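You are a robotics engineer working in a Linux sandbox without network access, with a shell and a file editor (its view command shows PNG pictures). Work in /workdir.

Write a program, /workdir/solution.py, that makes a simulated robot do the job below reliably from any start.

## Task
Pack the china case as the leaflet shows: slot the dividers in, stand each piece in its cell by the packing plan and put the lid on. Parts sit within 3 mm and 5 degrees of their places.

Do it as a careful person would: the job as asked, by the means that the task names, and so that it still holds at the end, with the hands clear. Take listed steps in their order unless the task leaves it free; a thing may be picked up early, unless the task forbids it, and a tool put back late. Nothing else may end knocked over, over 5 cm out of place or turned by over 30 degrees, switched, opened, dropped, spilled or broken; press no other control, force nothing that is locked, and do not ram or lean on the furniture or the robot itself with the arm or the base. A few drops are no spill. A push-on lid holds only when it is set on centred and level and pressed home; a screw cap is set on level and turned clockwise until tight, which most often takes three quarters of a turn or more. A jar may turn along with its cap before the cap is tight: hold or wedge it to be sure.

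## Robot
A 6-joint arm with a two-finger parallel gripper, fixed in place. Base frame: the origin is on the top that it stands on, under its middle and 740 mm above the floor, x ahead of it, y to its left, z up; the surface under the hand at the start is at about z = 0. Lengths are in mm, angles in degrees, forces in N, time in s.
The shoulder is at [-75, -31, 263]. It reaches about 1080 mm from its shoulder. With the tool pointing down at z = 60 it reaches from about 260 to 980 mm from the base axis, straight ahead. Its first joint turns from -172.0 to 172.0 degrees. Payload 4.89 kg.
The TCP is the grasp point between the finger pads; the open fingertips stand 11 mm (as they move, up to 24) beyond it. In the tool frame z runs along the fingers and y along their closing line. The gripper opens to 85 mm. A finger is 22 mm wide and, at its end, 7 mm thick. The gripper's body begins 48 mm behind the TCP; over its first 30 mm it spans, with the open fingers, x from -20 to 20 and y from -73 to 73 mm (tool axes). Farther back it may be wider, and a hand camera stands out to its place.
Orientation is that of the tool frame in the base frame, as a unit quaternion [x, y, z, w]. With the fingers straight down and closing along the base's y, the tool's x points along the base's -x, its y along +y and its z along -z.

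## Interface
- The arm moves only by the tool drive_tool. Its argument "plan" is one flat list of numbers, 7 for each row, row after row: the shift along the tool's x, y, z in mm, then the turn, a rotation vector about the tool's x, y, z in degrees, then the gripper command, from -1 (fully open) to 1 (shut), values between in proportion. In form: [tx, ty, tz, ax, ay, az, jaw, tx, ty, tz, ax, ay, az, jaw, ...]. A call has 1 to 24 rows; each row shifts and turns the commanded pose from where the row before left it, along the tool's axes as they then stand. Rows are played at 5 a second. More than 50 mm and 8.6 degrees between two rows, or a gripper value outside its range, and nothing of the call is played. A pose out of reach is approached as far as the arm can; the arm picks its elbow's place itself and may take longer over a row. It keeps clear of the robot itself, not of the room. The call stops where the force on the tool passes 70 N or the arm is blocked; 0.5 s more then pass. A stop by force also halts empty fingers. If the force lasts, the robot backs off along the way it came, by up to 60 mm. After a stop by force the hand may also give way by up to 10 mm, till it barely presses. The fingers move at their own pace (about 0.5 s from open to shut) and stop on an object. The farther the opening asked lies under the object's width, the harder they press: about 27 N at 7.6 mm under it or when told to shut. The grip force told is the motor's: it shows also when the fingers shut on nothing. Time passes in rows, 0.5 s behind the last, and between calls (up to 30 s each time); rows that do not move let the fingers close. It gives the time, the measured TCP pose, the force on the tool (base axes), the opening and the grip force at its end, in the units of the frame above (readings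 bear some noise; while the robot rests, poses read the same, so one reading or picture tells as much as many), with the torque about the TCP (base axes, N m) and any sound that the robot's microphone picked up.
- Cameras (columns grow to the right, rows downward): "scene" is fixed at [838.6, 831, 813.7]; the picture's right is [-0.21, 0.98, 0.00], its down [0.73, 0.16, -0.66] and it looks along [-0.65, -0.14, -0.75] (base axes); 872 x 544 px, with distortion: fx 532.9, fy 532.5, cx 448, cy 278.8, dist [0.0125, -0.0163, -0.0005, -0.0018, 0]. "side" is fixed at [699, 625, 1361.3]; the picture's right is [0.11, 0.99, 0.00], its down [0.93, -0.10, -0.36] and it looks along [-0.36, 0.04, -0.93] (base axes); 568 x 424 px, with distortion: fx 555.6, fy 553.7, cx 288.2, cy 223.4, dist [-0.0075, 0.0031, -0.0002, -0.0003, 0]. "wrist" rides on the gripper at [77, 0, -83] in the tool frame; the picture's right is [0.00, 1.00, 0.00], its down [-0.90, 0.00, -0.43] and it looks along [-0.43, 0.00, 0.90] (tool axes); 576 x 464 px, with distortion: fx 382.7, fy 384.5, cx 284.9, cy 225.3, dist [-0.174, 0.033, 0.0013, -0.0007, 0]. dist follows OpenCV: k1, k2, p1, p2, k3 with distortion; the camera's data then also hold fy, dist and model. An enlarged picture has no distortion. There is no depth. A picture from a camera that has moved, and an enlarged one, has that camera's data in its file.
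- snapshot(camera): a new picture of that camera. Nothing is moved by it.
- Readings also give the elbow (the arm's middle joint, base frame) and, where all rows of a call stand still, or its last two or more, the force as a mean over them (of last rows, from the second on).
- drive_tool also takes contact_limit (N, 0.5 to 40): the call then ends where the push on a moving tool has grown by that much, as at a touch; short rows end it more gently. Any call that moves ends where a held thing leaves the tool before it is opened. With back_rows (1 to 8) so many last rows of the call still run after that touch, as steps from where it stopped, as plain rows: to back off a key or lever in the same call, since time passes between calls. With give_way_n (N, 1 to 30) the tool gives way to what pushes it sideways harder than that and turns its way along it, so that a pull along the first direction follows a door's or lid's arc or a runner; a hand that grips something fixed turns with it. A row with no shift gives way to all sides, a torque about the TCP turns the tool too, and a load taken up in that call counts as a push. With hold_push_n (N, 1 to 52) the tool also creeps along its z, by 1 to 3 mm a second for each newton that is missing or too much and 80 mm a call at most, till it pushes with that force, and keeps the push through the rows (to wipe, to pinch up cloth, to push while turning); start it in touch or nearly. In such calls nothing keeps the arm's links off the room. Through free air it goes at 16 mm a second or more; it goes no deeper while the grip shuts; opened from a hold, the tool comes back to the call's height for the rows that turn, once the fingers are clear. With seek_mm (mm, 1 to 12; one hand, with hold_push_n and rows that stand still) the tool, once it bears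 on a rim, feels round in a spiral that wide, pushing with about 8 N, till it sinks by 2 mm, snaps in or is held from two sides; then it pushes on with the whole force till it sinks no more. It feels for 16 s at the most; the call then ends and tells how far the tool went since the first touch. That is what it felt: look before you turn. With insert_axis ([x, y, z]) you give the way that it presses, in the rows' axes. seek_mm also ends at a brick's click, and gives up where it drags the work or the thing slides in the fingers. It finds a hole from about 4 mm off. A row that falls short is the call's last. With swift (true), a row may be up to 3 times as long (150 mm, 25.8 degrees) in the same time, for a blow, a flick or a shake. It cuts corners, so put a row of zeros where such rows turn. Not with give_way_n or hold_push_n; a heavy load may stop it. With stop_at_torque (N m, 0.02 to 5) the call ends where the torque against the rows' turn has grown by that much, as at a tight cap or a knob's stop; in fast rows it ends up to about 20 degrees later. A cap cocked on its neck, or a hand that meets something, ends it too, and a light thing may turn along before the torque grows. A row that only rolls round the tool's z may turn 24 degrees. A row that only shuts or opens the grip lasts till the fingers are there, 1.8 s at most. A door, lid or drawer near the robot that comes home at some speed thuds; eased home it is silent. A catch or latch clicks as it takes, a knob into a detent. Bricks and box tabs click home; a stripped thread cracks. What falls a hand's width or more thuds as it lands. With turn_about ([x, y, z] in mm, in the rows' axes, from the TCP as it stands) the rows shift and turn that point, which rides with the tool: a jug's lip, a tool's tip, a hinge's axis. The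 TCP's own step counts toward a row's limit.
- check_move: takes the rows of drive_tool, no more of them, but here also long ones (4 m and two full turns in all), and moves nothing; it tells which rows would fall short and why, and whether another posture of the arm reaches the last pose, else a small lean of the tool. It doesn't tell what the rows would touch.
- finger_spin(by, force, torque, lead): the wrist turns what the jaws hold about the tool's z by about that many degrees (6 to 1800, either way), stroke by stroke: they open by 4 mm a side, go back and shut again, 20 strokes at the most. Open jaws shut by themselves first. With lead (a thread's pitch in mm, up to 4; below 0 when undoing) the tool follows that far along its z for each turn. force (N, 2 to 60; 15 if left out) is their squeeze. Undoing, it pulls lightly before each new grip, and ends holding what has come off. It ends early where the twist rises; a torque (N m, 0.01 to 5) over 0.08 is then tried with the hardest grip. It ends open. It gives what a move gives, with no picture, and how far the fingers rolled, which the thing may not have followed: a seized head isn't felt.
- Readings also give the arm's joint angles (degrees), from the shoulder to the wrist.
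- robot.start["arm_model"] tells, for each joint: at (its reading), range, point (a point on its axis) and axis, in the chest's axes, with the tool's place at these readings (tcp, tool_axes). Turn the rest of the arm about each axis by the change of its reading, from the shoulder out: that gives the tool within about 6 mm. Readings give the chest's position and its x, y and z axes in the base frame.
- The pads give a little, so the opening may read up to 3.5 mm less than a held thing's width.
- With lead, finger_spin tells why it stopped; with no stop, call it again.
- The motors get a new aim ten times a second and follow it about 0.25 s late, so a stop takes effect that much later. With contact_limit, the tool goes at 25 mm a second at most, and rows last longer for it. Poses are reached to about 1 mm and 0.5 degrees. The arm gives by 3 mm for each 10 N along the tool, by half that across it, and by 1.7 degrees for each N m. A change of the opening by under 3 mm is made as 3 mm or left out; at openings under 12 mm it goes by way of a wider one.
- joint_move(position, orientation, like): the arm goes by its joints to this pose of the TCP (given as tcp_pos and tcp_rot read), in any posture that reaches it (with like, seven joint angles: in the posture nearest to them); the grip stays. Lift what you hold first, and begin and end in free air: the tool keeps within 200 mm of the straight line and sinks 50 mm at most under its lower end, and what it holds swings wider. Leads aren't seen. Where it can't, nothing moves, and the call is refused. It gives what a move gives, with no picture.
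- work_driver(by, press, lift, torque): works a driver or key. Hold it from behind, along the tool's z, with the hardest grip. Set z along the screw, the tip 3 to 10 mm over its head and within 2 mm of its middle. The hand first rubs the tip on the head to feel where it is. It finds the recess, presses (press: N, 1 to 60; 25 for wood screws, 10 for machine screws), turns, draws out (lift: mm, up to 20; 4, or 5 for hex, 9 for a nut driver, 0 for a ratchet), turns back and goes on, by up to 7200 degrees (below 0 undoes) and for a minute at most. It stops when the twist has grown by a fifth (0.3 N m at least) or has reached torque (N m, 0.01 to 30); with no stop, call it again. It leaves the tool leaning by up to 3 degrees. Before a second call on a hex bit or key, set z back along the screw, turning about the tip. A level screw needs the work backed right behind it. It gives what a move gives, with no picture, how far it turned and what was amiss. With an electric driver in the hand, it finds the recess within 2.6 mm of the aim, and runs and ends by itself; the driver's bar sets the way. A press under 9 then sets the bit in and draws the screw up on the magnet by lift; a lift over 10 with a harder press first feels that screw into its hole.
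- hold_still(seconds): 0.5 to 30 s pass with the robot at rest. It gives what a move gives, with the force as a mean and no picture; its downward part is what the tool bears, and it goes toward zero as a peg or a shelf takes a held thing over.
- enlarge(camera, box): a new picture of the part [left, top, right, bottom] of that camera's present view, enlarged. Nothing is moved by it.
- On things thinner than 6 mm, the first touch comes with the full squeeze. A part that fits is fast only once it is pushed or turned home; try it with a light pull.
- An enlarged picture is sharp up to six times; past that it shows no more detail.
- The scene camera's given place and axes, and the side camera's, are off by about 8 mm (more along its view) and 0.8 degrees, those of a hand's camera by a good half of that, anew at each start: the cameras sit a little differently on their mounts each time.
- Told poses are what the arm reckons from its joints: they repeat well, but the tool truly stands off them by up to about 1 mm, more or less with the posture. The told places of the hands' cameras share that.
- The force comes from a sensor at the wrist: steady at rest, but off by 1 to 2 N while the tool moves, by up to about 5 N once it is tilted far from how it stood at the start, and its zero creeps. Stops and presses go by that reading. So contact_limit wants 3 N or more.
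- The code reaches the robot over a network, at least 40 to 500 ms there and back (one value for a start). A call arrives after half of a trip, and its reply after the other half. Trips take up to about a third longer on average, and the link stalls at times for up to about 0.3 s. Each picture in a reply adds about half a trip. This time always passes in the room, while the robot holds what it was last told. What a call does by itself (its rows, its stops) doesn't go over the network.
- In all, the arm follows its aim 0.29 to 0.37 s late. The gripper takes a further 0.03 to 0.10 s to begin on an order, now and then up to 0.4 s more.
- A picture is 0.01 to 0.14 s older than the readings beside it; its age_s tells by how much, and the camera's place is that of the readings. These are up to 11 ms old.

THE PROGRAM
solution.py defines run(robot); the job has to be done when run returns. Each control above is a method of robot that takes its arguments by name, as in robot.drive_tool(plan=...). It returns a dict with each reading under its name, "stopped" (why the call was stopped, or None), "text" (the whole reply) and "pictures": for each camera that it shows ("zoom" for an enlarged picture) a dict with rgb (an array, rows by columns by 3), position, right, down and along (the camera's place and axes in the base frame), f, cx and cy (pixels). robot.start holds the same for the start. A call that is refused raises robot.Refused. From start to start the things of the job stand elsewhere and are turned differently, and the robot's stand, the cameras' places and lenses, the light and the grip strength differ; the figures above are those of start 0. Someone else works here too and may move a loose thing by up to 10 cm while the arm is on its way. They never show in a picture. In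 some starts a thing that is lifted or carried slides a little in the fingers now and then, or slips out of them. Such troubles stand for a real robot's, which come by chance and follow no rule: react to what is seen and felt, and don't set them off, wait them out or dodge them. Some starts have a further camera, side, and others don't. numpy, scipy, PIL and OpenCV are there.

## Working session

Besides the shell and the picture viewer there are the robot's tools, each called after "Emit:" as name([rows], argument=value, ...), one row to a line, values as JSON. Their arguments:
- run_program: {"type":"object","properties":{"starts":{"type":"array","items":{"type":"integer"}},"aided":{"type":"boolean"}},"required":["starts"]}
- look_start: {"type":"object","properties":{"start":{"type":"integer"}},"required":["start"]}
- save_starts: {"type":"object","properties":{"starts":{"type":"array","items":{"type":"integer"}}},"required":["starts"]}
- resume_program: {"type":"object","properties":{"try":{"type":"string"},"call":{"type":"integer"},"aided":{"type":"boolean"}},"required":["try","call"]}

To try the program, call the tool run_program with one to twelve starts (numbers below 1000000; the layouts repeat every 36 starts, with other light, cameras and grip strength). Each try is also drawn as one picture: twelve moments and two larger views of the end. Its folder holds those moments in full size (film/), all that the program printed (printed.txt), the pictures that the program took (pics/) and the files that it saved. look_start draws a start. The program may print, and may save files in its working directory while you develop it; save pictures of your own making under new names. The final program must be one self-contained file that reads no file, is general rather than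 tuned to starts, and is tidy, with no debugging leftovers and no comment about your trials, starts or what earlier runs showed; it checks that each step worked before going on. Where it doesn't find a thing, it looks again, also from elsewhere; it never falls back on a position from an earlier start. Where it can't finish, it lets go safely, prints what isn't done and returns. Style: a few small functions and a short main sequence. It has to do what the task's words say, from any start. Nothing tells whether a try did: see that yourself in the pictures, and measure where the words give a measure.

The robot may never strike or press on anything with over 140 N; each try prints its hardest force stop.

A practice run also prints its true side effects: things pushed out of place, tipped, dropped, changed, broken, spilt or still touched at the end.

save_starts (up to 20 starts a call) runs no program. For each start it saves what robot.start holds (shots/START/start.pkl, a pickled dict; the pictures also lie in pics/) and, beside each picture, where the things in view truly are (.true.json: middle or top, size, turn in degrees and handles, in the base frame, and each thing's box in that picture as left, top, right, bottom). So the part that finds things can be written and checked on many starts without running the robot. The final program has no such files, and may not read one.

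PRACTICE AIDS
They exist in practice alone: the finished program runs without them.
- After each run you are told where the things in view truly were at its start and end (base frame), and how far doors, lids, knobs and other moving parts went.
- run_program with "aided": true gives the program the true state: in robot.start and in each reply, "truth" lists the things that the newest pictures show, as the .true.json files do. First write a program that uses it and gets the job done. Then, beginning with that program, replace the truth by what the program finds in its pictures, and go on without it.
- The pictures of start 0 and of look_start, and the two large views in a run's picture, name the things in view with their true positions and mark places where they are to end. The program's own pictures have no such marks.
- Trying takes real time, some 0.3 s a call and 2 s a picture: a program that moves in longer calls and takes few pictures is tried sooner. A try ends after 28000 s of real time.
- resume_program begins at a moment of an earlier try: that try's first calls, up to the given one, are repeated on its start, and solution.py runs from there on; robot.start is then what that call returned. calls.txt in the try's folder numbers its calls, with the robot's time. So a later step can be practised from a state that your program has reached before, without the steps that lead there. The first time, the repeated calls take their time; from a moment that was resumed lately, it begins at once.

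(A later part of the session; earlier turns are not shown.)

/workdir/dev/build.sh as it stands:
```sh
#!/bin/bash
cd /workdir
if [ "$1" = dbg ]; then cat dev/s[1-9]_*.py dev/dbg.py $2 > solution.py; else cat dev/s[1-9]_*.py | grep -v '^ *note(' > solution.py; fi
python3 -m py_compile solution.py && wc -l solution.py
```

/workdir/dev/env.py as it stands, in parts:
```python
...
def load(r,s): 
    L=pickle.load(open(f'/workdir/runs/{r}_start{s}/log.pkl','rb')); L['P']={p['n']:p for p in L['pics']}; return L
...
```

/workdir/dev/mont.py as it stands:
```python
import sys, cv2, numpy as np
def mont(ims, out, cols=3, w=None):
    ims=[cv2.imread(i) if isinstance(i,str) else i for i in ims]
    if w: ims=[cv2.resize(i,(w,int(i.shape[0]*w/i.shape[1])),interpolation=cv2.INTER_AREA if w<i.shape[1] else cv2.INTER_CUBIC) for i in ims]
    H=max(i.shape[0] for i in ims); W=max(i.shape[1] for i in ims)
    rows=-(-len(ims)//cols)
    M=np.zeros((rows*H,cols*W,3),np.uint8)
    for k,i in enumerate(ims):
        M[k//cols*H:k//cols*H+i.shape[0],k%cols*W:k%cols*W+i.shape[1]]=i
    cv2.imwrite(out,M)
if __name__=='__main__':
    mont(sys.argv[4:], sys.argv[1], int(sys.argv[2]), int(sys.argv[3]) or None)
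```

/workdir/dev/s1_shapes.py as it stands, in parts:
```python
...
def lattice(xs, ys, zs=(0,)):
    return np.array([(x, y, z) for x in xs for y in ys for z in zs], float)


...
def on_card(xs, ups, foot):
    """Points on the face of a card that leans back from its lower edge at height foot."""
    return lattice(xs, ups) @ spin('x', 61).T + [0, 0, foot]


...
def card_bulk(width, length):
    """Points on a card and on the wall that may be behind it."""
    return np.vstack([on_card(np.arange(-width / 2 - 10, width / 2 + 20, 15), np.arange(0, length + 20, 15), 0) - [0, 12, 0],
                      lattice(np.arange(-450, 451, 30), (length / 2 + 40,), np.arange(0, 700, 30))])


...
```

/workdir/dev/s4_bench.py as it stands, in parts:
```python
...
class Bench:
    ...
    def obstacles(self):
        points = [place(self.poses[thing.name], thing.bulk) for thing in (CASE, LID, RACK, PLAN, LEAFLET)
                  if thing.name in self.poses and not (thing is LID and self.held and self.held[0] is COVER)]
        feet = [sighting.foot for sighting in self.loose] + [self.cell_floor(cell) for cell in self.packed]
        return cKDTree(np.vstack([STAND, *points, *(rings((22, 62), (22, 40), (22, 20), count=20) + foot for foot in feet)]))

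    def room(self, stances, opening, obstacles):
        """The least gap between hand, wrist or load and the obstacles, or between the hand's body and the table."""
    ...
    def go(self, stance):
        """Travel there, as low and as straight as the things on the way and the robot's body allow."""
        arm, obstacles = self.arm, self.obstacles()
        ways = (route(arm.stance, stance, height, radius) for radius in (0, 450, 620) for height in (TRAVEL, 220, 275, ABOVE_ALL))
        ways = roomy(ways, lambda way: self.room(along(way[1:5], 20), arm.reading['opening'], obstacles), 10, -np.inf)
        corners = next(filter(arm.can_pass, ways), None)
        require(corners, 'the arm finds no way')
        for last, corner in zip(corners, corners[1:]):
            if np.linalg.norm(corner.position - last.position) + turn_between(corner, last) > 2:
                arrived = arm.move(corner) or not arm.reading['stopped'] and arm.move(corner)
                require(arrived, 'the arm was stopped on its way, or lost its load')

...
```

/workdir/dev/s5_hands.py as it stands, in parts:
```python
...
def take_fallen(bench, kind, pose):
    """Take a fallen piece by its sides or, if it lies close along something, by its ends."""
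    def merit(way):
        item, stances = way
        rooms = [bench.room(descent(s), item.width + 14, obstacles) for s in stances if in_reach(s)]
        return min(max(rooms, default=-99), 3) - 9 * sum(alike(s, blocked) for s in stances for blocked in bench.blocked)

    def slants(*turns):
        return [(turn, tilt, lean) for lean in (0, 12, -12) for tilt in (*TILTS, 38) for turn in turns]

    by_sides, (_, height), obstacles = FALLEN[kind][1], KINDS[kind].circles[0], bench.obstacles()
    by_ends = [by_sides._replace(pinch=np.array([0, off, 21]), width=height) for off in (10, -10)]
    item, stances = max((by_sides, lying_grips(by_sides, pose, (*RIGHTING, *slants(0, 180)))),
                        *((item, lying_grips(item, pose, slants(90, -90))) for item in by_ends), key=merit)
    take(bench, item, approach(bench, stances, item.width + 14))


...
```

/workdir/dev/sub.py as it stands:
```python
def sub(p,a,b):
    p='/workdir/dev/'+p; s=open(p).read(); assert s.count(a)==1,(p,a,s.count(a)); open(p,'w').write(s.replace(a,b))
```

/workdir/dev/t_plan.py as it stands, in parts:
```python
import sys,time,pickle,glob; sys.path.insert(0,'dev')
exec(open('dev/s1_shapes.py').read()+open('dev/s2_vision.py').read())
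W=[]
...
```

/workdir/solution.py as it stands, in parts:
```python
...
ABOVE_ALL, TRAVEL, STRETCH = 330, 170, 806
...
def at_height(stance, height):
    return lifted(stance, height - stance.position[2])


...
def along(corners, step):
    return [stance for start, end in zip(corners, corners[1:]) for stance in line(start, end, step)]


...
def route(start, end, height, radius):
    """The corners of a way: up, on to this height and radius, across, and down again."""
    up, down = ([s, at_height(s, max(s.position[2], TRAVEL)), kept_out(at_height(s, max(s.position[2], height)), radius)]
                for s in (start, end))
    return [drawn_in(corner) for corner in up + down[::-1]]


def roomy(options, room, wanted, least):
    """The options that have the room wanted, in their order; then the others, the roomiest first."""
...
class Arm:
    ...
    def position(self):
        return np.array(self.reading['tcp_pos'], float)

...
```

```bash
cd /workdir; python3 - <<'E'
exec(open('/workdir/dev/sub.py').read())
sub('s1_shapes.py','''    """Points on a card and on the wall that may be behind it."""
    return np.vstack([on_card(np.arange(-width / 2 - 10, width / 2 + 20, 15), np.arange(0, length + 20, 15), 0) - [0, 12, 0],
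                      lattice(np.arange(-450, 451, 30), (length / 2 + 40,), np.arange(0, 700, 30))])''',
'''    """Points on a card, and on and in the wall that may be behind it."""
    return np.vstack([on_card(np.arange(-width / 2 - 10, width / 2 + 20, 15), np.arange(0, length + 20, 15), 0) - [0, 12, 0],
                      lattice(np.arange(-450, 451, 30), length / 2 + np.arange(40, 500, 45), np.arange(0, 700, 30))])''')
sub('s5_hands.py','width=height) for off','width=height + 2) for off')
sub('s4_bench.py','''        arm, obstacles = self.arm, self.obstacles()
        ways = (route(arm.stance, stance, height, radius) for radius in (0, 450, 620) for height in (TRAVEL, 220, 275, ABOVE_ALL))
        ways = roomy(ways, lambda way: self.room(along(way[1:5], 20), arm.reading['opening'], obstacles), 10, -np.inf)
''','''        arm, obstacles, opening = self.arm, self.obstacles(), self.arm.reading['opening']
        least = min(self.room([at_height(s, max(s.position[2], TRAVEL)) for s in (arm.stance, stance)], opening, obstacles), 0) - 6
        ways = (route(arm.stance, stance, height, radius) for radius in (0, 450, 620) for height in (TRAVEL, 220, 275, ABOVE_ALL))
        ways = roomy(ways, lambda way: self.room(along(way[1:5], 20), opening, obstacles), 10, least)
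''')
E
cat dev/sub.py; dev/build.sh dbg; python3 -c "import ast;ast.parse(open('solution.py').read())"; sed -n 140,356p dev/s2_vision.py
```

```text
def sub(p,a,b):
    p='/workdir/dev/'+p; s=open(p).read(); assert s.count(a)==1,(p,a,s.count(a)); open(p,'w').write(s.replace(a,b))
1405 solution.py
    guess, slack = np.append(guess, 0.), np.append(slack, .05)  # the last value: edges seem shifted by the blur
    values = guess
    for reach in reaches:
        parts, mount = shape(values[:-1])
        aims = []
        for view in views:
            i, j, along, pixels, normals = outline(view, parts, mount)
            if len(i) < 12:
                return values[:-1], slack[:-1], np.zeros(len(views))
            scale = view.scale(parts[0].mean(0))
            offsets, seen = edge_offsets(view, pixels, normals, max(reach * scale, 1.5), edge)
            aims.append((i[seen], j[seen], along[seen], normals[seen], ((pixels * normals).sum(1) + offsets)[seen], len(i)))

        def misses(trial):
            parts, mount = shape(trial[:-1])
            corners = [view.pixels(np.vstack(parts), mount) for view in views]
            return [((c[i] + along * (c[j] - c[i])) * normals).sum(1) + trial[-1] - aim
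                    for c, (i, j, along, normals, aim, _) in zip(corners, aims)]

        result = least_squares(lambda trial: np.concatenate([*misses(trial), (trial - guess) / slack]), values,
                               loss='cauchy', f_scale=max(reach * scale / 4, .4), x_scale=slack, max_nfev=15)
        values = result.x
    doubt = np.sqrt(np.diag(np.linalg.inv(result.jac.T @ result.jac + np.diag(.01 / slack ** 2))))
    met = [np.sum(abs(miss) < max(.9, .5 * scale)) / aim[-1] for miss, aim in zip(misses(values), aims)]
    return values[:-1], doubt[:-1], np.array(met)


def refine(views, thing, pose, reaches=(12, 8, 4, 2, 1), slack=(20, 20, 10)):
    """Fit the pose of a thing that stands on the table."""
    return fit(views, lambda p: ([place(p, part) for part in thing.parts], None), thing.edge, pose, slack, reaches)


def traced(view, part):
    """The share of a part's outline along which the view shows an edge."""
    *_, pixels, normals = outline(view, [part], None)
    return edge_offsets(view, pixels, normals, max(1.5 * view.scale(part[0]), 1.2), None)[1].mean() if len(pixels) else 0


def divider_shift(view, end, axes):
    """How far along axes' x a divider's rear end lies from where it was expected; 0 if no end shows."""
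    shifts = np.arange(-22, 22, .25)
    points = end + lattice(shifts, (-3.9, -3.4, -.7, .7, 3.4, 3.9)) @ axes.T
    lanes = np.log(view.sample(view.rgb, points) + 8).reshape(len(shifts), 3, 2, 3).mean(2)

    def differs(steps):
        return np.linalg.norm(steps - .8 * steps.mean(-1, keepdims=True), axis=-1)

    contrast = differs(lanes[:, ::2] - lanes[:, 1:2]).min(1)
    foreign = differs(lanes[:, 1] - np.median(lanes[shifts > 12, 1], 0))
    shown = np.minimum(contrast / (foreign + .03) / 1.5, 1) * view.inside(view.pixels(end + shifts[:, None] * axes[:, 0]), 0)
    shift = shifts[np.cumsum(.5 - shown).argmax()]
    lens = (view.frame()[0] - end) @ axes  # from behind, the outline ends at the lower corner
    return shift + max(shift - lens[0], 0) * 42 / lens[2] if abs(shift) < 14 else 0


def handle_shift(view, end, axes):
    """How far along axes' x the dark handle's front end lies from where it was expected."""
    shifts = np.arange(-14, 14, .2)
    light = view.sample(view.rgb, end + lattice(shifts, (-3, 0, 3)) @ axes.T)[0, :, 1].reshape(-1, 3).mean(1)
    return shifts[ndimage.gaussian_filter1d(light, 3, order=1).argmax()]


def in_fingers(view, item, pinch, axes):
    """How a held item has slid (x, y, z) and pitched from its grip at pinch, and the share of its outline met."""
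    def placed(points, values):
        return pinch + ((points - item.pinch) @ spin('y', values[3]).T + values[:3]) @ axes.T

    fits = [fit([view], lambda values: ([placed(part, values) for part in item.parts], None), item.edge,
                np.multiply(item.slack, start), item.slack, (4, 2.5, 1.5, .8, .5))
            for start in ((0, 0, 0, 0), (-1, 0, 0, 0), (1, 0, 0, 0), (0, 0, -1, 0))]
    values, _, met = max(fits, key=lambda found: found[2][0])
    if item.end:
        shift = handle_shift if item is COVER else divider_shift
        values[0] += shift(view, placed(item.end, values), axes @ spin('y', values[3]))
    return values * [1, 0, 1, 1], met[0]  # the fingers keep it in their middle


def pin_down(view, thing, guess):
    """The pose of a thing near guess, and whether the view leaves no doubt of it."""
    searches = ((12, 4), (150, 180 if thing.bulk is None else 40))
    starts = [search(view, thing, guess, span, guess[2] + np.arange(-turn, turn + 1, 4))[1] for span, turn in searches]
    options = []
    for start in (*starts, starts[1] + [0, 0, 180]):
        pose, doubt, met = refine([view], thing, start)
        colours = sum(weight * view.share(colour, place(pose, points) + [0, 0, heights[-1]])
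                      for colour, weight, points, heights in thing.probes)
        mistaken = (thing is CASE or thing is LID) and (traced(view, place(pose, MOUTH)) > .4) != (thing is CASE)
        options.append((colours + met[0] - mistaken - (doubt.max() > 2), pose))
    quality, pose = max(options, key=lambda option: option[0])
    note('pin', thing.name, np.round([o[0] for o in options], 2), pose.round(1))
    return pose, quality > (1.25 if thing.bulk is None else 1.1)


def stands_still(view, case):
    """Whether this view, even of a part, shows the case where it was."""
    pose, _, met = refine([view], CASE, case, (3, 2, 1), (.5, .5, .15))
    note('still', (pose - case).round(2), met.round(2))
    return met[0] > .35 and apart(pose, case) < 2.5


def calibrate(views, case):
    """The case's pose and the wrist camera's mount, from views of the case from all round."""
    values, _, met = fit(views, lambda v: ([place(v, CASE.parts[0])], v[3:]), CASE.edge,
                         [*case, *views[0].mount], (20, 20, 10, 8, 8, 8, 1, 1, 1), (16, 12, 8, 4, 2, 1, 1))
    return values[:3], values[3:], met


def label_share(views, case):
    """How much of the label shows on the case's -y side, in the views from that side."""
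    label = place(case, lattice(np.linspace(-32, 32, 17), (-67,), np.linspace(12, 28, 5)))
    outward = -spin('z', case[2])[:, 1]
    return max((view.share('red', label) for view in views if (view.frame()[0] - label[0]) @ outward > 60), default=0)


def roundness(view, circles, grid):
    """At each point of the grid, how well the edges follow these circles about it (up to 1)."""
    step, total = grid[1, 0, 0] - grid[0, 0, 0], 0
    for radius, height in circles:
        plane = view.sample(view.rgb, grid + [0, 0, height])
        gy, gx = (cv2.Sobel(plane, -1, *order) / 8 for order in ((1, 0), (0, 1)))
        strength = (gx ** 2 + gy ** 2).sum(2) + 12
        ticks = np.arange(-int(radius / step) - 2, int(radius / step) + 3)
        spots = ticks[:, None] + 1j * ticks
        ring = np.exp(-(abs(spots) - radius / step) ** 2)
        ring = ring / ring.sum() * np.exp(2j * np.angle(spots))
        total += (cv2.filter2D((gx ** 2 - gy ** 2).sum(2) / strength, -1, ring.real)
                  + cv2.filter2D(2 * (gx * gy).sum(2) / strength, -1, ring.imag))
    return total / len(circles)


def colouring(view, kind, foot):
    """How well the colours of something round that stands at foot suit this kind of piece (up to 1)."""
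    towards = view.frame()[0] - foot
    front = spin('z', np.degrees(np.arctan2(towards[1], towards[0])))
    flank = rings((21, 20), (21, 30), (19, 38)) if kind in ('dark', 'white') else rings((21.3, 62), (21.5, 52))
    flank = flank[(flank[:, 0] > 12) | (flank[:, 2] > 60)] @ front.T + foot
    mouth = rings((6, 62), (14, 62)) + foot
    if kind == 'red':
        return view.share('red', np.vstack([flank, mouth]))
    if kind in ('yellow', 'blue'):
        return min(2 * view.share(kind, flank), 1 - view.share(kind, mouth))
    plain = 1 - 2 * sum(view.share(c, np.vstack([flank, rings((21, 61)) + foot])) for c in ('blue', 'yellow', 'red'))
    body, near = view.sample(view.rgb, flank), view.sample(view.rgb, rings((32, 20), (42, 20)) + foot)
    paler = np.log((np.median(body[..., 0]) + 8) / (np.percentile(near[..., 0], 35) + 8))
    pale = np.clip(view.share('white', flank) + paler + .3, 0, 1)
    return min(plain, pale if kind == 'white' else 1 - pale)


def refine_piece(view, kind, foot):
    """Where a piece stands exactly, and the share of its outline that was met."""
    parts = KINDS[kind].item.parts[:None if foot[2] == 0 else 2]
    spot, _, met = fit([view], lambda p: ([part + [*p, foot[2]] for part in parts], None), None, foot[:2], (5, 5), (2, 1.2, .8))
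    return np.array([*spot, foot[2]]), met[0]


def spot_pieces(view, centre, span, least=1.5):
    """Sightings of the pieces that stand round centre, and at its height."""
    grid, found = ground(centre, span, 1.6, centre[2]), []
    shown = view.inside(view.pixels(grid + [0, 0, 62]), 10)
    for circles in dict.fromkeys(kind.circles for kind in KINDS.values()):
        score = roundness(view, circles, grid) * shown
        for i, j in np.argwhere((score > .4) & (score == cv2.dilate(score, np.ones((9, 9))))):
            suits, kind = max((colouring(view, kind, grid[i, j]), kind) for kind in KINDS if KINDS[kind].circles == circles)
            if suits > .45:
                foot, met = refine_piece(view, kind, grid[i, j])
                found.append(Sighting(score[i, j] + .3 * suits + met, kind, foot))
    return distinct(sighting for sighting in found if sighting.score > least)


def distinct(sightings):
    """Of sightings at the same place the surest, and these in order."""
    kept = []
    for sighting in sorted(sightings, key=lambda sighting: -sighting.score):
        if all(apart(sighting.foot, other.foot) > 36 for other in kept):
            kept.append(sighting)
    return kept


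def piece_in_cell(view, kind, middle):
    """Where a piece of this kind stands in the cell with this middle, or None."""
    grid = ground(middle, 40, 1, FLOOR)
    score = roundness(view, KINDS[kind].circles, grid)[33:-33, 33:-33]
    foot, met = refine_piece(view, kind, grid[33:-33, 33:-33].reshape(-1, 3)[score.argmax()])
    note('sits', (foot - middle)[:2].round(1), kind, round(float(score.max()), 2), round(met, 2))
    return foot if score.max() + met > 1.25 else None


def spot_dividers(view, rack):
    """The dividers that stand in the rack, as (item, row, pose)."""
    found, along = [], np.arange(-170, 171.)
    for row in ROWS:
        lanes = place(rack, lattice(along, row + np.arange(-13, 14), (47,))).reshape(len(along), -1, 3)
        light = ndimage.uniform_filter(np.log(view.sample(view.rgb, lanes)[..., :2] + 8), (3, 2, 1))
        ridge = np.minimum(*((light[:, 4:-4] - beside).max(2) for beside in (light[:, :-8], light[:, 8:])))
        ridge = (ridge * (view.sample(view.masks['tan'], lanes)[:, 4:-4] > .5)).max(1)
        strips = ndimage.label(ndimage.binary_closing(ndimage.median_filter(ridge, 7) > .1, np.ones(13)))[0]
        for strip, in ndimage.find_objects(strips):
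            for item in (LONG, SHORT):
                if abs(len(along[strip]) - np.ptp(item.bottom[:, 0])) < 16:
                    found.append((item, row, np.array([*place(rack, [along[strip].mean(), row, 0])[:2], rack[2]])))
    return found


def read_plan(view, card):
    """Each kind of piece with the middle of its cell, the label being towards -y; None if the card isn't clear."""
    face = view.sample(view.rgb, place(card, on_card(np.linspace(-140, 140, 20), np.linspace(10, 210, 15), 31)))[0]
    paper = np.median(face[face.sum(1) >= np.median(face.sum(1))], 0)
    cells, unlike = [], []
    for up, across in zip(DISC_UPS, (-.5, .5)):
        for x, along in zip(DISC_XS, np.arange(-1.5, 2)):
            disc = place(card, on_card(x + np.linspace(-8, 8, 5), up + np.linspace(-8, 8, 5), 31))
            ink = np.median(view.sample(view.rgb, disc)[0], 0) / paper
            cells.append((PITCH * along, PITCH * across))
            unlike.append([np.linalg.norm(ink - KINDS[kind].ink) for kind in CONTENTS])
    kinds, chosen = linear_sum_assignment(np.transpose(unlike))
    if np.array(unlike)[chosen, kinds].max() < .28:
        return [(CONTENTS[kind], cells[cell]) for kind, cell in zip(kinds, chosen)]
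```

```bash
cd /workdir; cat dev/env.py; ls shots | tr '\n' ' '; python3 - <<'E'
import json,glob
f=glob.glob('/workdir/shots/3/**/*scene*.true.json',recursive=True)[0]
d=json.load(open(f)); print(type(d)); 
for t in (d if isinstance(d,list) else d.get('things',d)): print(str(t)[:150])
E
```

```text
import sys,time,pickle,glob; sys.path.insert(0,'/workdir/dev')
from mont import *
def note(*a): pass
exec(''.join(open(f).read() for f in sorted(glob.glob('/workdir/dev/s[1-9]_*.py'))))
np.set_printoptions(precision=2,suppress=True,linewidth=170)
def load(r,s): 
    L=pickle.load(open(f'/workdir/runs/{r}_start{s}/log.pkl','rb')); L['P']={p['n']:p for p in L['pics']}; return L
def V(L,n): return View(L['P'][n]['pic'],L['mount'])
0 1 10 108 109 11 112 12 124 13 130 133 14 15 16 17 18 19 2 20 21 22 23 24 25 3 36 37 38 39 4 40 41 42 43 44 45 46 47 48 49 5 50 51 52 53 54 55 56 57 58 59 6 60 61 7 72 73 76 78 8 84 88 9 94 95 <class 'dict'>
{'name': 'china case', 'centre': [590.0, -160.0, 25.0], 'size': [246.0, 134.0, 50.0], 'yaw': 41.0, 'tilt': 0, 'foot_top_z': [0.0, 50.0], 'box': [305, 
{'name': 'long divider', 'centre': [549.0, 143.0, 26.0], 'size': [226.0, 4.0, 42.0], 'yaw': -52.0, 'tilt': 0, 'foot_top_z': [5.0, 47.0], 'box': [344, 
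{'name': 'short divider', 'centre': [449.0, 157.0, 26.0], 'size': [114.0, 4.0, 42.0], 'yaw': -52.0, 'tilt': 0, 'foot_top_z': [5.0, 47.0], 'box': [314,
{'name': 'short divider', 'centre': [539.0, 43.0, 26.0], 'size': [114.0, 4.0, 42.0], 'yaw': -52.0, 'tilt': 0, 'foot_top_z': [5.0, 47.0], 'box': [349, 
{'name': 'short divider', 'centre': [521.0, 122.0, 26.0], 'size': [114.0, 4.0, 42.0], 'yaw': -52.0, 'tilt': 0, 'foot_top_z': [5.0, 47.0], 'box': [344,
{'name': 'egg cup', 'centre': [895.0, -209.0, 31.0], 'size': [45.0, 43.0, 62.0], 'yaw': -78.0, 'tilt': 0, 'foot_top_z': [0.0, 62.0], 'box': [538, 244,
{'name': 'egg cup', 'centre': [808.0, -639.0, 31.0], 'size': [45.0, 43.0, 62.0], 'yaw': 176.0, 'tilt': 0, 'foot_top_z': [0.0, 62.0], 'box': [514, 437,
{'name': 'egg cup', 'centre': [723.0, -529.0, 31.0], 'size': [45.0, 43.0, 62.0], 'yaw': 168.0, 'tilt': 0, 'foot_top_z': [0.0, 62.0], 'box': [445, 375,
{'name': 'egg cup', 'centre': [1055.0, -330.0, 31.0], 'size': [45.0, 43.0, 62.0], 'yaw': -158.0, 'tilt': 0, 'foot_top_z': [0.0, 62.0], 'box': [642, 28
{'name': 'cordial cup', 'centre': [795.0, -394.0, 32.0], 'size': [43.0, 41.0, 64.0], 'yaw': 42.0, 'tilt': 0, 'foot_top_z': [0.0, 64.0], 'box': [491, 3
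{'name': 'cordial cup', 'centre': [814.0, -496.0, 32.0], 'size': [43.0, 41.0, 64.0], 'yaw': -75.0, 'tilt': 0, 'foot_top_z': [0.0, 64.0], 'box': [510, 
{'name': 'salt shaker', 'centre': [915.0, -486.0, 33.0], 'size': [43.0, 43.0, 66.0], 'yaw': 41.0, 'tilt': 0, 'foot_top_z': [0.0, 66.0], 'box': [574, 3
{'name': 'pepper shaker', 'centre': [762.0, -328.0, 33.0], 'size': [43.0, 43.0, 66.0], 'yaw': 115.0, 'tilt': 0, 'foot_top_z': [0.0, 66.0], 'box': [468
{'name': 'china case lid', 'centre': [375.0, -41.0, 33.0], 'size': [246.0, 134.0, 66.0], 'yaw': -21.0, 'tilt': 0, 'foot_top_z': [0.0, 66.0], 'box': [2
{'name': 'divider rack', 'centre': [521.0, 122.0, 9.0], 'size': [260.0, 100.0, 17.0], 'yaw': -52.0, 'tilt': 0, 'foot_top_z': [0.0, 17.0], 'box': [310,
```

Emit:
run_program(starts=[1009,2016,2017,2018,2019,2020,2021,2022,2023,2024,2025,2026], aided=true)

```text
start 1009: the program ran to its end; ended at 639 s after 555 calls; force stops 0; side effects: none; picture: runs/029_start1009/film.png
truly, at the start (base frame, mm): china case middle [542.0, -221.0, 25.0], turned -48.0 degrees; long divider middle [542.0, 48.0, 26.0], turned -50.0 degrees; short divider middle [441.0, 60.0, 26.0], turned -50.0 degrees; short divider middle [535.0, -52.0, 26.0], turned -50.0 degrees; short divider middle [515.0, 26.0, 26.0], turned -50.0 degrees; egg cup middle [663.0, -111.0, 31.0], turned -85.0 degrees; egg cup middle [642.0, -519.0, 31.0], turned -30.0 degrees; egg cup middle [766.0, -291.0, 31.0], turned 85.0 degrees; egg cup middle [752.0, -150.0, 31.0], turned -65.0 degrees; cordial cup middle [479.0, -379.0, 32.0], turned -37.0 degrees; cordial cup middle [913.0, -406.0, 32.0], turned -143.0 degrees; salt shaker middle [750.0, -460.0, 33.0], turned 139.0 degrees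; pepper shaker middle [445.0, -469.0, 33.0], turned -177.0 degrees; china case lid middle [284.0, -14.0, 33.0], turned -41.0 degrees
truly, at the end (base frame, mm): china case middle [542.0, -221.0, 25.0], turned -48.0 degrees; long divider middle [541.0, -221.0, 29.0], turned 132.0 degrees; short divider middle [504.0, -179.0, 29.0], turned -138.0 degrees; short divider middle [579.0, -263.0, 29.0], turned -138.0 degrees; short divider middle [542.0, -221.0, 29.0], turned -138.0 degrees; egg cup middle [619.0, -266.0, 39.0], turned -40.0 degrees; egg cup middle [507.0, -141.0, 39.0], turned 15.0 degrees; egg cup middle [580.0, -223.0, 39.0], turned 40.0 degrees; egg cup middle [502.0, -219.0, 39.0], turned -21.0 degrees; cordial cup middle [540.0, -261.0, 40.0], turned -82.0 degrees; cordial cup middle [466.0, -177.0, 40.0], turned -109.0 degrees; salt shaker middle [577.0, -303.0, 41.0], turned -176.0 degrees; pepper shaker middle [545.0, -182.0, 41.0], turned -132.0 degrees; china case lid middle [541.0, -221.0, 73.0], turned -48.0 degrees; divider rack middle [514.0, 25.0, 9.0], turned -50.0 degrees

start 2016: the program ran to its end; ended at 578 s after 532 calls; force stops 0; side effects: none; picture: runs/029_start2016/film.png
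truly, at the start (base frame, mm): china case middle [216.0, 609.0, 25.0], turned 21.0 degrees; long divider middle [-112.0, 492.0, 26.0], turned 47.0 degrees; short divider middle [-110.0, 391.0, 26.0], turned 47.0 degrees; short divider middle [-11.0, 499.0, 26.0], turned 47.0 degrees; short divider middle [-87.0, 469.0, 26.0], turned 47.0 degrees; egg cup middle [430.0, 762.0, 31.0], turned -52.0 degrees; egg cup middle [463.0, 902.0, 31.0], turned -154.0 degrees; egg cup middle [390.0, 708.0, 31.0], turned 134.0 degrees; egg cup middle [310.0, 931.0, 31.0], turned -59.0 degrees; cordial cup middle [354.0, 818.0, 32.0], turned -110.0 degrees; cordial cup middle [529.0, 834.0, 32.0], turned -7.0 degrees; salt shaker middle [64.0, 776.0, 33.0], turned -25.0 degrees; pepper shaker middle [176.0, 841.0, 33.0], turned 147.0 degrees; china case lid middle [93.0, 326.0, 33.0], turned 53.0 degrees
truly, at the end (base frame, mm): china case middle [216.0, 609.0, 25.0], turned 21.0 degrees; long divider middle [216.0, 609.0, 29.0], turned 21.0 degrees; short divider middle [164.0, 588.0, 29.0], turned 111.0 degrees; short divider middle [269.0, 628.0, 29.0], turned 111.0 degrees; short divider middle [216.0, 609.0, 29.0], turned 111.0 degrees; egg cup middle [284.0, 665.0, 39.0], turned -8.0 degrees; egg cup middle [127.0, 605.0, 39.0], turned -69.0 degrees; egg cup middle [232.0, 645.0, 39.0], turned 89.0 degrees; egg cup middle [201.0, 573.0, 39.0], turned -124.0 degrees; cordial cup middle [253.0, 592.0, 40.0], turned -65.0 degrees; cordial cup middle [147.0, 553.0, 40.0], turned 38.0 degrees; salt shaker middle [303.0, 612.0, 41.0], turned 19.0 degrees; pepper shaker middle [179.0, 626.0, 41.0], turned -168.0 degrees; china case lid middle [217.0, 609.0, 73.0], turned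 21.0 degrees

start 2017: the program ran to its end; ended at 569 s after 512 calls; force stops 0; side effects: none; picture: runs/029_start2017/film.png
truly, at the start (base frame, mm): china case middle [542.0, -221.0, 25.0], turned -48.0 degrees; long divider middle [542.0, 49.0, 26.0], turned -50.0 degrees; short divider middle [441.0, 60.0, 26.0], turned -50.0 degrees; short divider middle [535.0, -52.0, 26.0], turned -50.0 degrees; short divider middle [515.0, 26.0, 26.0], turned -50.0 degrees; egg cup middle [663.0, -111.0, 31.0], turned -85.0 degrees; egg cup middle [642.0, -519.0, 31.0], turned -30.0 degrees; egg cup middle [766.0, -291.0, 31.0], turned 85.0 degrees; egg cup middle [752.0, -149.0, 31.0], turned -65.0 degrees; cordial cup middle [479.0, -379.0, 32.0], turned -37.0 degrees; cordial cup middle [913.0, -405.0, 32.0], turned -143.0 degrees; salt shaker middle [750.0, -460.0, 33.0], turned 139.0 degrees; pepper shaker middle [445.0, -468.0, 33.0], turned -177.0 degrees; china case lid middle [284.0, -14.0, 33.0], turned -41.0 degrees; divider rack middle [515.0, 26.0, 9.0], turned -50.0 degrees
truly, at the end (base frame, mm): china case middle [540.0, -219.0, 25.0], turned -48.0 degrees; long divider middle [540.0, -219.0, 29.0], turned 132.0 degrees; short divider middle [502.0, -178.0, 29.0], turned -138.0 degrees; short divider middle [577.0, -261.0, 29.0], turned -138.0 degrees; short divider middle [540.0, -219.0, 29.0], turned -138.0 degrees; egg cup middle [617.0, -263.0, 39.0], turned -130.0 degrees; egg cup middle [504.0, -138.0, 39.0], turned -75.0 degrees; egg cup middle [580.0, -221.0, 39.0], turned 37.0 degrees; egg cup middle [501.0, -217.0, 39.0], turned -110.0 degrees; cordial cup middle [464.0, -177.0, 40.0], turned 8.0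 degrees; cordial cup middle [538.0, -259.0, 40.0], turned -108.0 degrees; salt shaker middle [575.0, -301.0, 41.0], turned -174.0 degrees; pepper shaker middle [543.0, -180.0, 41.0], turned -132.0 degrees; china case lid middle [539.0, -219.0, 73.0], turned -48.0 degrees; divider rack middle [515.0, 26.0, 9.0], turned -50.0 degrees

start 2018: the program ran to its end; ended at 699 s after 532 calls; force stops 0; side effects: none; picture: runs/029_start2018/film.png
truly, at the start (base frame, mm): china case middle [503.0, -250.0, 25.0], turned -138.0 degrees; long divider middle [470.0, 36.0, 26.0], turned -64.0 degrees; short divider middle [375.0, 70.0, 26.0], turned -64.0 degrees; short divider middle [440.0, -61.0, 26.0], turned -64.0 degrees; short divider middle [439.0, 20.0, 26.0], turned -64.0 degrees; egg cup middle [656.0, -287.0, 31.0], turned 64.0 degrees; egg cup middle [651.0, -556.0, 31.0], turned 36.0 degrees; egg cup middle [554.0, -402.0, 31.0], turned 121.0 degrees; egg cup middle [837.0, -556.0, 31.0], turned 27.0 degrees; cordial cup middle [611.0, -507.0, 32.0], turned -47.0 degrees; cordial cup middle [896.0, -451.0, 32.0], turned -5.0 degrees; salt shaker middle [796.0, -443.0, 33.0], turned -133.0 degrees; pepper shaker middle [713.0, -217.0, 33.0], turned -24.0 degrees; china case lid middle [264.0, -170.0, 33.0], turned -38.0 degrees; divider rack middle [439.0, 20.0, 9.0], turned -64.0 degrees
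truly, at the end (base frame, mm): china case middle [508.0, -246.0, 25.0], turned -137.0 degrees; long divider middle [508.0, -246.0, 29.0], turned -137.0 degrees; short divider middle [549.0, -208.0, 29.0], turned 133.0 degrees; short divider middle [467.0, -285.0, 29.0], turned 133.0 degrees; short divider middle [508.0, -246.0, 29.0], turned 133.0 degrees; egg cup middle [588.0, -209.0, 39.0], turned 18.0 degrees; egg cup middle [466.0, -322.0, 39.0], turned -9.0 degrees; egg cup middle [508.0, -206.0, 39.0], turned 76.0 degrees; egg cup middle [505.0, -286.0, 39.0], turned 22.0 degrees; cordial cup middle [468.0, -245.0, 40.0], turned -92.0 degrees; cordial cup middle [550.0, -170.0, 40.0], turned -30.0 degrees; salt shaker middle [427.0, -284.0, 41.0], turned -88.0 degrees; pepper shaker middle [546.0, -248.0, 41.0], turned 20.0 degrees; china case lid middle [509.0, -246.0, 73.0], turned 43.0 degrees; divider rack middle [438.0, 20.0, 9.0], turned -63.0 degrees

start 2019: the program ran to its end; ended at 711 s after 560 calls; force stops 0; side effects: none; picture: runs/029_start2019/film.png
truly, at the start (base frame, mm): china case middle [590.0, -160.0, 25.0], turned 41.0 degrees; long divider middle [549.0, 143.0, 26.0], turned -52.0 degrees; short divider middle [449.0, 157.0, 26.0], turned -52.0 degrees; short divider middle [539.0, 43.0, 26.0], turned -52.0 degrees; short divider middle [521.0, 122.0, 26.0], turned -52.0 degrees; egg cup middle [895.0, -209.0, 31.0], turned -78.0 degrees; egg cup middle [808.0, -639.0, 31.0], turned 176.0 degrees; egg cup middle [723.0, -529.0, 31.0], turned 168.0 degrees; egg cup middle [1055.0, -330.0, 31.0], turned -158.0 degrees; cordial cup middle [795.0, -394.0, 32.0], turned 42.0 degrees; cordial cup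 middle [814.0, -496.0, 32.0], turned -75.0 degrees; salt shaker middle [915.0, -486.0, 33.0], turned 41.0 degrees; pepper shaker middle [762.0, -328.0, 33.0], turned 115.0 degrees; china case lid middle [375.0, -41.0, 33.0], turned -21.0 degrees
truly, at the end (base frame, mm): china case middle [590.0, -161.0, 25.0], turned 42.0 degrees; long divider middle [590.0, -161.0, 29.0], turned -138.0 degrees; short divider middle [549.0, -199.0, 29.0], turned 132.0 degrees; short divider middle [632.0, -123.0, 29.0], turned 132.0 degrees; short divider middle [590.0, -161.0, 29.0], turned 132.0 degrees; egg cup middle [635.0, -85.0, 39.0], turned -124.0 degrees; egg cup middle [508.0, -196.0, 39.0], turned 141.0 degrees; egg cup middle [589.0, -201.0, 39.0], turned 128.0 degrees; egg cup middle [592.0, -122.0, 39.0], turned -143.0 degrees; cordial cup middle [546.0, -237.0, 40.0], turned 86.0 degrees; cordial cup middle [629.0, -163.0, 40.0], turned -120.0 degrees; salt shaker middle [672.0, -126.0, 41.0], turned -4.0 degrees; pepper shaker middle [552.0, -159.0, 41.0], turned 163.0 degrees; china case lid middle [590.0, -161.0, 73.0], turned 42.0 degrees; divider rack middle [521.0, 122.0, 9.0], turned -52.0 degrees

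start 2020: the program ran to its end; ended at 764 s after 557 calls; force stops 0; side effects: none; picture: runs/029_start2020/film.png
truly, at the start (base frame, mm): china case middle [390.0, -418.0, 25.0], turned 3.0 degrees; long divider middle [508.0, -150.0, 26.0], turned -83.0 degrees; short divider middle [430.0, -86.0, 26.0], turned -83.0 degrees; short divider middle [447.0, -231.0, 26.0], turned -83.0 degrees; short divider middle [473.0, -154.0, 26.0], turned -83.0 degrees; egg cup middle [328.0, -787.0, 31.0], turned -23.0 degrees; egg cup middle [246.0, -894.0, 31.0], turned -26.0 degrees; egg cup middle [200.0, -493.0, 31.0], turned 171.0 degrees; egg cup middle [222.0, -755.0, 31.0], turned -16.0 degrees; cordial cup middle [181.0, -597.0, 32.0], turned 111.0 degrees; cordial cup middle [85.0, -439.0, 32.0], turned 77.0 degrees; salt shaker middle [548.0, -567.0, 33.0], turned -85.0 degrees; pepper shaker middle [278.0, -603.0, 33.0], turned 154.0 degrees; china case lid middle [311.0, -147.0, 33.0], turned -95.0 degrees
truly, at the end (base frame, mm): china case middle [390.0, -418.0, 25.0], turned 3.0 degrees; long divider middle [390.0, -419.0, 29.0], turned 3.0 degrees; short divider middle [334.0, -422.0, 29.0], turned 93.0 degrees; short divider middle [445.0, -416.0, 29.0], turned -87.0 degrees; short divider middle [390.0, -419.0, 29.0], turned 93.0 degrees; egg cup middle [472.0, -386.0, 39.0], turned -68.0 degrees; egg cup middle [305.0, -395.0, 39.0], turned -60.0 degrees; egg cup middle [416.0, -389.0, 39.0], turned 136.0 degrees; egg cup middle [363.0, -448.0, 39.0], turned -51.0 degrees; cordial cup middle [308.0, -451.0, 40.0], turned 76.0 degrees; cordial cup middle [420.0, -445.0, 40.0], turned 33.0 degrees; salt shaker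 middle [475.0, -441.0, 41.0], turned -130.0 degrees; pepper shaker middle [361.0, -393.0, 41.0], turned -161.0 degrees; china case lid middle [390.0, -419.0, 73.0], turned -177.0 degrees; leaflet middle [663.0, -270.0, 133.0], turned -90.0 degrees; divider rack middle [473.0, -154.0, 9.0], turned -83.0 degrees

start 2021: the program ran to its end; ended at 627 s after 544 calls; force stops 0; side effects: none; picture: runs/029_start2021/film.png
truly, at the start (base frame, mm): china case middle [577.0, -242.0, 25.0], turned -160.0 degrees; long divider middle [552.0, 106.0, 26.0], turned -71.0 degrees; short divider middle [462.0, 152.0, 26.0], turned -71.0 degrees; short divider middle [509.0, 14.0, 26.0], turned -71.0 degrees; short divider middle [519.0, 94.0, 26.0], turned -71.0 degrees; egg cup middle [746.0, -344.0, 31.0], turned 4.0 degrees; egg cup middle [899.0, -210.0, 31.0], turned -112.0 degrees; egg cup middle [822.0, -395.0, 31.0], turned 115.0 degrees; egg cup middle [916.0, -486.0, 31.0], turned -2.0 degrees; cordial cup middle [999.0, -427.0, 32.0], turned -76.0 degrees; cordial cup middle [917.0, -314.0, 32.0], turned 97.0 degrees; salt shaker middle [575.0, -481.0, 33.0], turned -141.0 degrees; pepper shaker middle [800.0, -156.0, 33.0], turned 63.0 degrees; china case lid middle [315.0, -120.0, 33.0], turned -28.0 degrees; divider rack middle [519.0, 94.0, 9.0], turned -71.0 degrees
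truly, at the end (base frame, mm): china case middle [578.0, -242.0, 25.0], turned -160.0 degrees; long divider middle [578.0, -242.0, 29.0], turned -160.0 degrees; short divider middle [578.0, -243.0, 29.0], turned -70.0 degrees; short divider middle [526.0, -262.0, 29.0], turned -70.0 degrees; egg cup middle [509.0, -298.0, 39.0], turned -42.0 degrees; egg cup middle [668.0, -238.0, 39.0], turned -159.0 degrees; egg cup middle [595.0, -205.0, 39.0], turned 159.0 degrees; egg cup middle [561.0, -279.0, 39.0], turned 84.0 degrees; cordial cup middle [647.0, -187.0, 40.0], turned -10.0 degrees; cordial cup middle [543.0, -226.0, 40.0], turned 112.0 degrees; salt shaker middle [491.0, -245.0, 41.0], turned 174.0 degrees; pepper shaker middle [615.0, -258.0, 41.0], turned 18.0 degrees; china case lid middle [579.0, -242.0, 73.0], turned 20.0 degrees

start 2022: the program ran to its end; ended at 714 s after 573 calls; force stops 0; side effects: none; picture: runs/029_start2022/film.png
truly, at the start (base frame, mm): china case middle [641.0, -166.0, 25.0], turned -55.0 degrees; long divider middle [511.0, 178.0, 26.0], turned -52.0 degrees; short divider middle [410.0, 193.0, 26.0], turned -52.0 degrees; short divider middle [500.0, 78.0, 26.0], turned -52.0 degrees; short divider middle [483.0, 157.0, 26.0], turned -52.0 degrees; egg cup middle [695.0, -569.0, 31.0], turned -12.0 degrees; egg cup middle [859.0, -402.0, 31.0], turned 35.0 degrees; egg cup middle [531.0, -342.0, 31.0], turned 21.0 degrees; egg cup middle [960.0, -402.0, 31.0], turned -56.0 degrees; cordial cup middle [487.0, -449.0, 32.0], turned 116.0 degrees; cordial cup middle [430.0, -290.0, 32.0], turned -33.0 degrees; salt shaker middle [728.0, -391.0, 33.0], turned -18.0 degrees; pepper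 shaker middle [883.0, -211.0, 33.0], turned -92.0 degrees; china case lid middle [315.0, -70.0, 33.0], turned -66.0 degrees
truly, at the end (base frame, mm): china case middle [643.0, -168.0, 25.0], turned -55.0 degrees; long divider middle [643.0, -168.0, 29.0], turned 125.0 degrees; short divider middle [611.0, -122.0, 29.0], turned 35.0 degrees; short divider middle [644.0, -168.0, 29.0], turned 35.0 degrees; short divider middle [675.0, -214.0, 29.0], turned 35.0 degrees; egg cup middle [714.0, -221.0, 39.0], turned 21.0 degrees; egg cup middle [619.0, -83.0, 39.0], turned 81.0 degrees; egg cup middle [682.0, -175.0, 39.0], turned -24.0 degrees; egg cup middle [604.0, -161.0, 39.0], turned -96.0 degrees; cordial cup middle [636.0, -207.0, 40.0], turned 64.0 degrees; cordial cup middle [572.0, -116.0, 40.0], turned -80.0 degrees; salt shaker middle [669.0, -254.0, 41.0], turned -63.0 degrees; pepper shaker middle [652.0, -129.0, 41.0], turned -137.0 degrees; china case lid middle [644.0, -167.0, 73.0], turned -55.0 degrees; leaflet middle [747.0, 179.0, 133.0], turned -44.0 degrees

start 2023: the program ran to its end; ended at 596 s after 527 calls; force stops 0; side effects: none; picture: runs/029_start2023/film.png
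truly, at the start (base frame, mm): china case middle [578.0, -140.0, 25.0], turned -45.0 degrees; long divider middle [484.0, 157.0, 26.0], turned -40.0 degrees; short divider middle [383.0, 151.0, 26.0], turned -40.0 degrees; short divider middle [494.0, 57.0, 26.0], turned -40.0 degrees; short divider middle [461.0, 130.0, 26.0], turned -40.0 degrees; egg cup middle [470.0, -215.0, 31.0], turned 22.0 degrees; egg cup middle [647.0, -356.0, 31.0], turned 4.0 degrees; egg cup middle [858.0, -399.0, 31.0], turned -29.0 degrees; egg cup middle [723.0, -131.0, 31.0], turned -33.0 degrees; cordial cup middle [789.0, -261.0, 32.0], turned -15.0 degrees; cordial cup middle [820.0, -136.0, 32.0], turned -175.0 degrees; salt shaker middle [907.0, -242.0, 33.0], turned 135.0 degrees; pepper shaker middle [911.0, -346.0, 33.0], turned 18.0 degrees; china case lid middle [308.0, -17.0, 33.0], turned -66.0 degrees; divider rack middle [461.0, 130.0, 9.0], turned -40.0 degrees; leaflet middle [623.0, 266.0, 133.0], turned -51.0 degrees
truly, at the end (base frame, mm): china case middle [579.0, -140.0, 25.0], turned -45.0 degrees; long divider middle [579.0, -140.0, 29.0], turned 135.0 degrees; short divider middle [540.0, -101.0, 29.0], turned 45.0 degrees; short divider middle [619.0, -180.0, 29.0], turned 45.0 degrees; short divider middle [579.0, -140.0, 29.0], turned 45.0 degrees; egg cup middle [539.0, -60.0, 39.0], turned -23.0 degrees; egg cup middle [657.0, -181.0, 39.0], turned -40.0 degrees; egg cup middle [539.0, -141.0, 39.0], turned -73.0 degrees; egg cup middle [618.0, -141.0, 39.0], turned -78.0 degrees; cordial cup middle [498.0, -100.0, 40.0], turned -60.0 degrees; cordial cup middle [579.0, -179.0, 40.0], turned 141.0 degrees; salt shaker middle [618.0, -220.0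, 41.0], turned 90.0 degrees; pepper shaker middle [580.0, -102.0, 41.0], turned 12.0 degrees; china case lid middle [579.0, -140.0, 73.0], turned -45.0 degrees; packing plan middle [900.0, -12.0, 113.0], turned -45.0 degrees; divider rack middle [461.0, 130.0, 9.0], turned -40.0 degrees

start 2024: the program ran to its end; ended at 694 s after 508 calls; force stops 0; side effects: none; picture: runs/029_start2024/film.png
truly, at the start (base frame, mm): china case middle [624.0, -154.0, 25.0], turned 31.0 degrees; long divider middle [559.0, 122.0, 26.0], turned -63.0 degrees; short divider middle [463.0, 154.0, 26.0], turned -63.0 degrees; short divider middle [530.0, 25.0, 26.0], turned -63.0 degrees; short divider middle [528.0, 106.0, 26.0], turned -63.0 degrees; egg cup middle [746.0, -17.0, 31.0], turned -65.0 degrees; egg cup middle [771.0, -286.0, 31.0], turned -134.0 degrees; egg cup middle [841.0, -162.0, 31.0], turned -15.0 degrees; egg cup middle [883.0, -300.0, 31.0], turned -94.0 degrees; cordial cup middle [768.0, -418.0, 32.0], turned 75.0 degrees; cordial cup middle [763.0, -529.0, 32.0], turned 174.0 degrees; salt shaker middle [843.0, -624.0, 33.0], turned 116.0 degrees; pepper shaker middle [853.0, -463.0, 33.0], turned 151.0 degrees; china case lid middle [368.0, -21.0, 33.0], turned -32.0 degrees; divider rack middle [528.0, 106.0, 9.0], turned -63.0 degrees; leaflet middle [784.0, 148.0, 133.0], turned -45.0 degrees
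truly, at the end (base frame, mm): china case middle [624.0, -154.0, 25.0], turned 31.0 degrees; long divider middle [624.0, -154.0, 29.0], turned -149.0 degrees; short divider middle [575.0, -183.0, 29.0], turned -59.0 degrees; short divider middle [623.0, -154.0, 29.0], turned -59.0 degrees; short divider middle [671.0, -126.0, 29.0], turned -59.0 degrees; egg cup middle [681.0, -88.0, 39.0], turned -110.0 degrees; egg cup middle [538.0, -173.0, 39.0], turned -178.0 degrees; egg cup middle [633.0, -116.0, 39.0], turned -62.0 degrees; egg cup middle [614.0, -193.0, 39.0], turned -139.0 degrees; cordial cup middle [662.0, -164.0, 40.0], turned 30.0 degrees; cordial cup middle [565.0, -220.0, 40.0], turned 129.0 degrees; salt shaker middle [710.0, -135.0, 41.0], turned 70.0 degrees; pepper shaker middle [586.0, -144.0, 41.0], turned 105.0 degrees; china case lid middle [624.0, -155.0, 73.0], turned 31.0 degrees; leaflet middle [784.0, 148.0, 133.0], turned -45.0 degrees; divider rack middle [527.0, 105.0, 9.0], turned -63.0 degrees

start 2025: the program ran to its end; ended at 603 s after 512 calls; force stops 0; side effects: none; picture: runs/029_start2025/film.png
truly, at the start (base frame, mm): china case middle [568.0, -203.0, 25.0], turned 19.0 degrees; long divider middle [511.0, 139.0, 26.0], turned -56.0 degrees; short divider middle [412.0, 161.0, 26.0], turned -56.0 degrees; short divider middle [493.0, 39.0, 26.0], turned -56.0 degrees; short divider middle [481.0, 120.0, 26.0], turned -56.0 degrees; egg cup middle [596.0, -428.0, 31.0], turned -37.0 degrees; egg cup middle [795.0, -319.0, 31.0], turned 140.0 degrees; egg cup middle [930.0, -379.0, 31.0], turned -37.0 degrees; egg cup middle [711.0, -77.0, 31.0], turned -76.0 degrees; cordial cup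 middle [836.0, -247.0, 32.0], turned -174.0 degrees; cordial cup middle [675.0, -323.0, 32.0], turned 75.0 degrees; salt shaker middle [824.0, -462.0, 33.0], turned -77.0 degrees; pepper shaker middle [1014.0, -366.0, 33.0], turned -51.0 degrees; china case lid middle [293.0, -27.0, 33.0], turned -38.0 degrees; leaflet middle [686.0, 207.0, 133.0], turned -43.0 degrees; divider rack middle [481.0, 120.0, 9.0], turned -56.0 degrees
truly, at the end (base frame, mm): china case middle [568.0, -203.0, 25.0], turned 19.0 degrees; long divider middle [568.0, -203.0, 29.0], turned 19.0 degrees; short divider middle [515.0, -221.0, 29.0], turned -71.0 degrees; short divider middle [568.0, -203.0, 29.0], turned -71.0 degrees; short divider middle [621.0, -185.0, 29.0], turned -71.0 degrees; egg cup middle [478.0, -204.0, 39.0], turned -81.0 degrees; egg cup middle [638.0, -149.0, 39.0], turned 96.0 degrees; egg cup middle [551.0, -240.0, 39.0], turned -81.0 degrees; egg cup middle [585.0, -167.0, 39.0], turned -120.0 degrees; cordial cup middle [605.0, -222.0, 40.0], turned -130.0 degrees; cordial cup middle [499.0, -257.0, 40.0], turned 120.0 degrees; salt shaker middle [657.0, -203.0, 41.0], turned -32.0 degrees; pepper shaker middle [533.0, -185.0, 41.0], turned 34.0 degrees; china case lid middle [568.0, -202.0, 73.0], turned 19.0 degrees

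start 2026: the program ran to its end; ended at 674 s after 517 calls; force stops 0; side effects: none; picture: runs/029_start2026/film.png
truly, at the start (base frame, mm): china case middle [593.0, -168.0, 25.0], turned -41.0 degrees; long divider middle [484.0, 165.0, 26.0], turned -46.0 degrees; short divider middle [383.0, 169.0, 26.0], turned -46.0 degrees; short divider middle [484.0, 64.0, 26.0], turned -46.0 degrees; short divider middle [459.0, 141.0, 26.0], turned -46.0 degrees; egg cup middle [962.0, -295.0, 31.0], turned 172.0 degrees; egg cup middle [911.0, -444.0, 31.0], turned -41.0 degrees; egg cup middle [819.0, -513.0, 31.0], turned -107.0 degrees; egg cup middle [1054.0, -324.0, 31.0], turned -172.0 degrees; cordial cup middle [685.0, -402.0, 32.0], turned -52.0 degrees; cordial cup middle [598.0, -353.0, 32.0], turned 67.0 degrees; salt shaker middle [851.0, -317.0, 33.0], turned 164.0 degrees; pepper shaker middle [428.0, -193.0, 33.0], turned 110.0 degrees; china case lid middle [349.0, -24.0, 33.0], turned -37.0 degrees
truly, at the end (base frame, mm): china case middle [593.0, -168.0, 25.0], turned -41.0 degrees; long divider middle [592.0, -168.0, 29.0], turned 139.0 degrees; short divider middle [549.0, -131.0, 29.0], turned -131.0 degrees; short divider middle [634.0, -204.0, 29.0], turned -131.0 degrees; short divider middle [592.0, -168.0, 29.0], turned -131.0 degrees; egg cup middle [675.0, -201.0, 39.0], turned 138.0 degrees; egg cup middle [546.0, -92.0, 39.0], turned -56.0 degrees; egg cup middle [554.0, -171.0, 39.0], turned -92.0 degrees; egg cup middle [633.0, -165.0, 39.0], turned -147.0 degrees; cordial cup middle [595.0, -208.0, 40.0], turned -96.0 degrees; cordial cup middle [510.0, -134.0, 40.0], turned 22.0 degrees; salt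 shaker middle [638.0, -244.0, 41.0], turned 119.0 degrees; pepper shaker middle [590.0, -128.0, 41.0], turned 66.0 degrees; china case lid middle [592.0, -168.0, 73.0], turned -41.0 degrees; leaflet middle [737.0, 176.0, 133.0], turned -42.0 degrees
```

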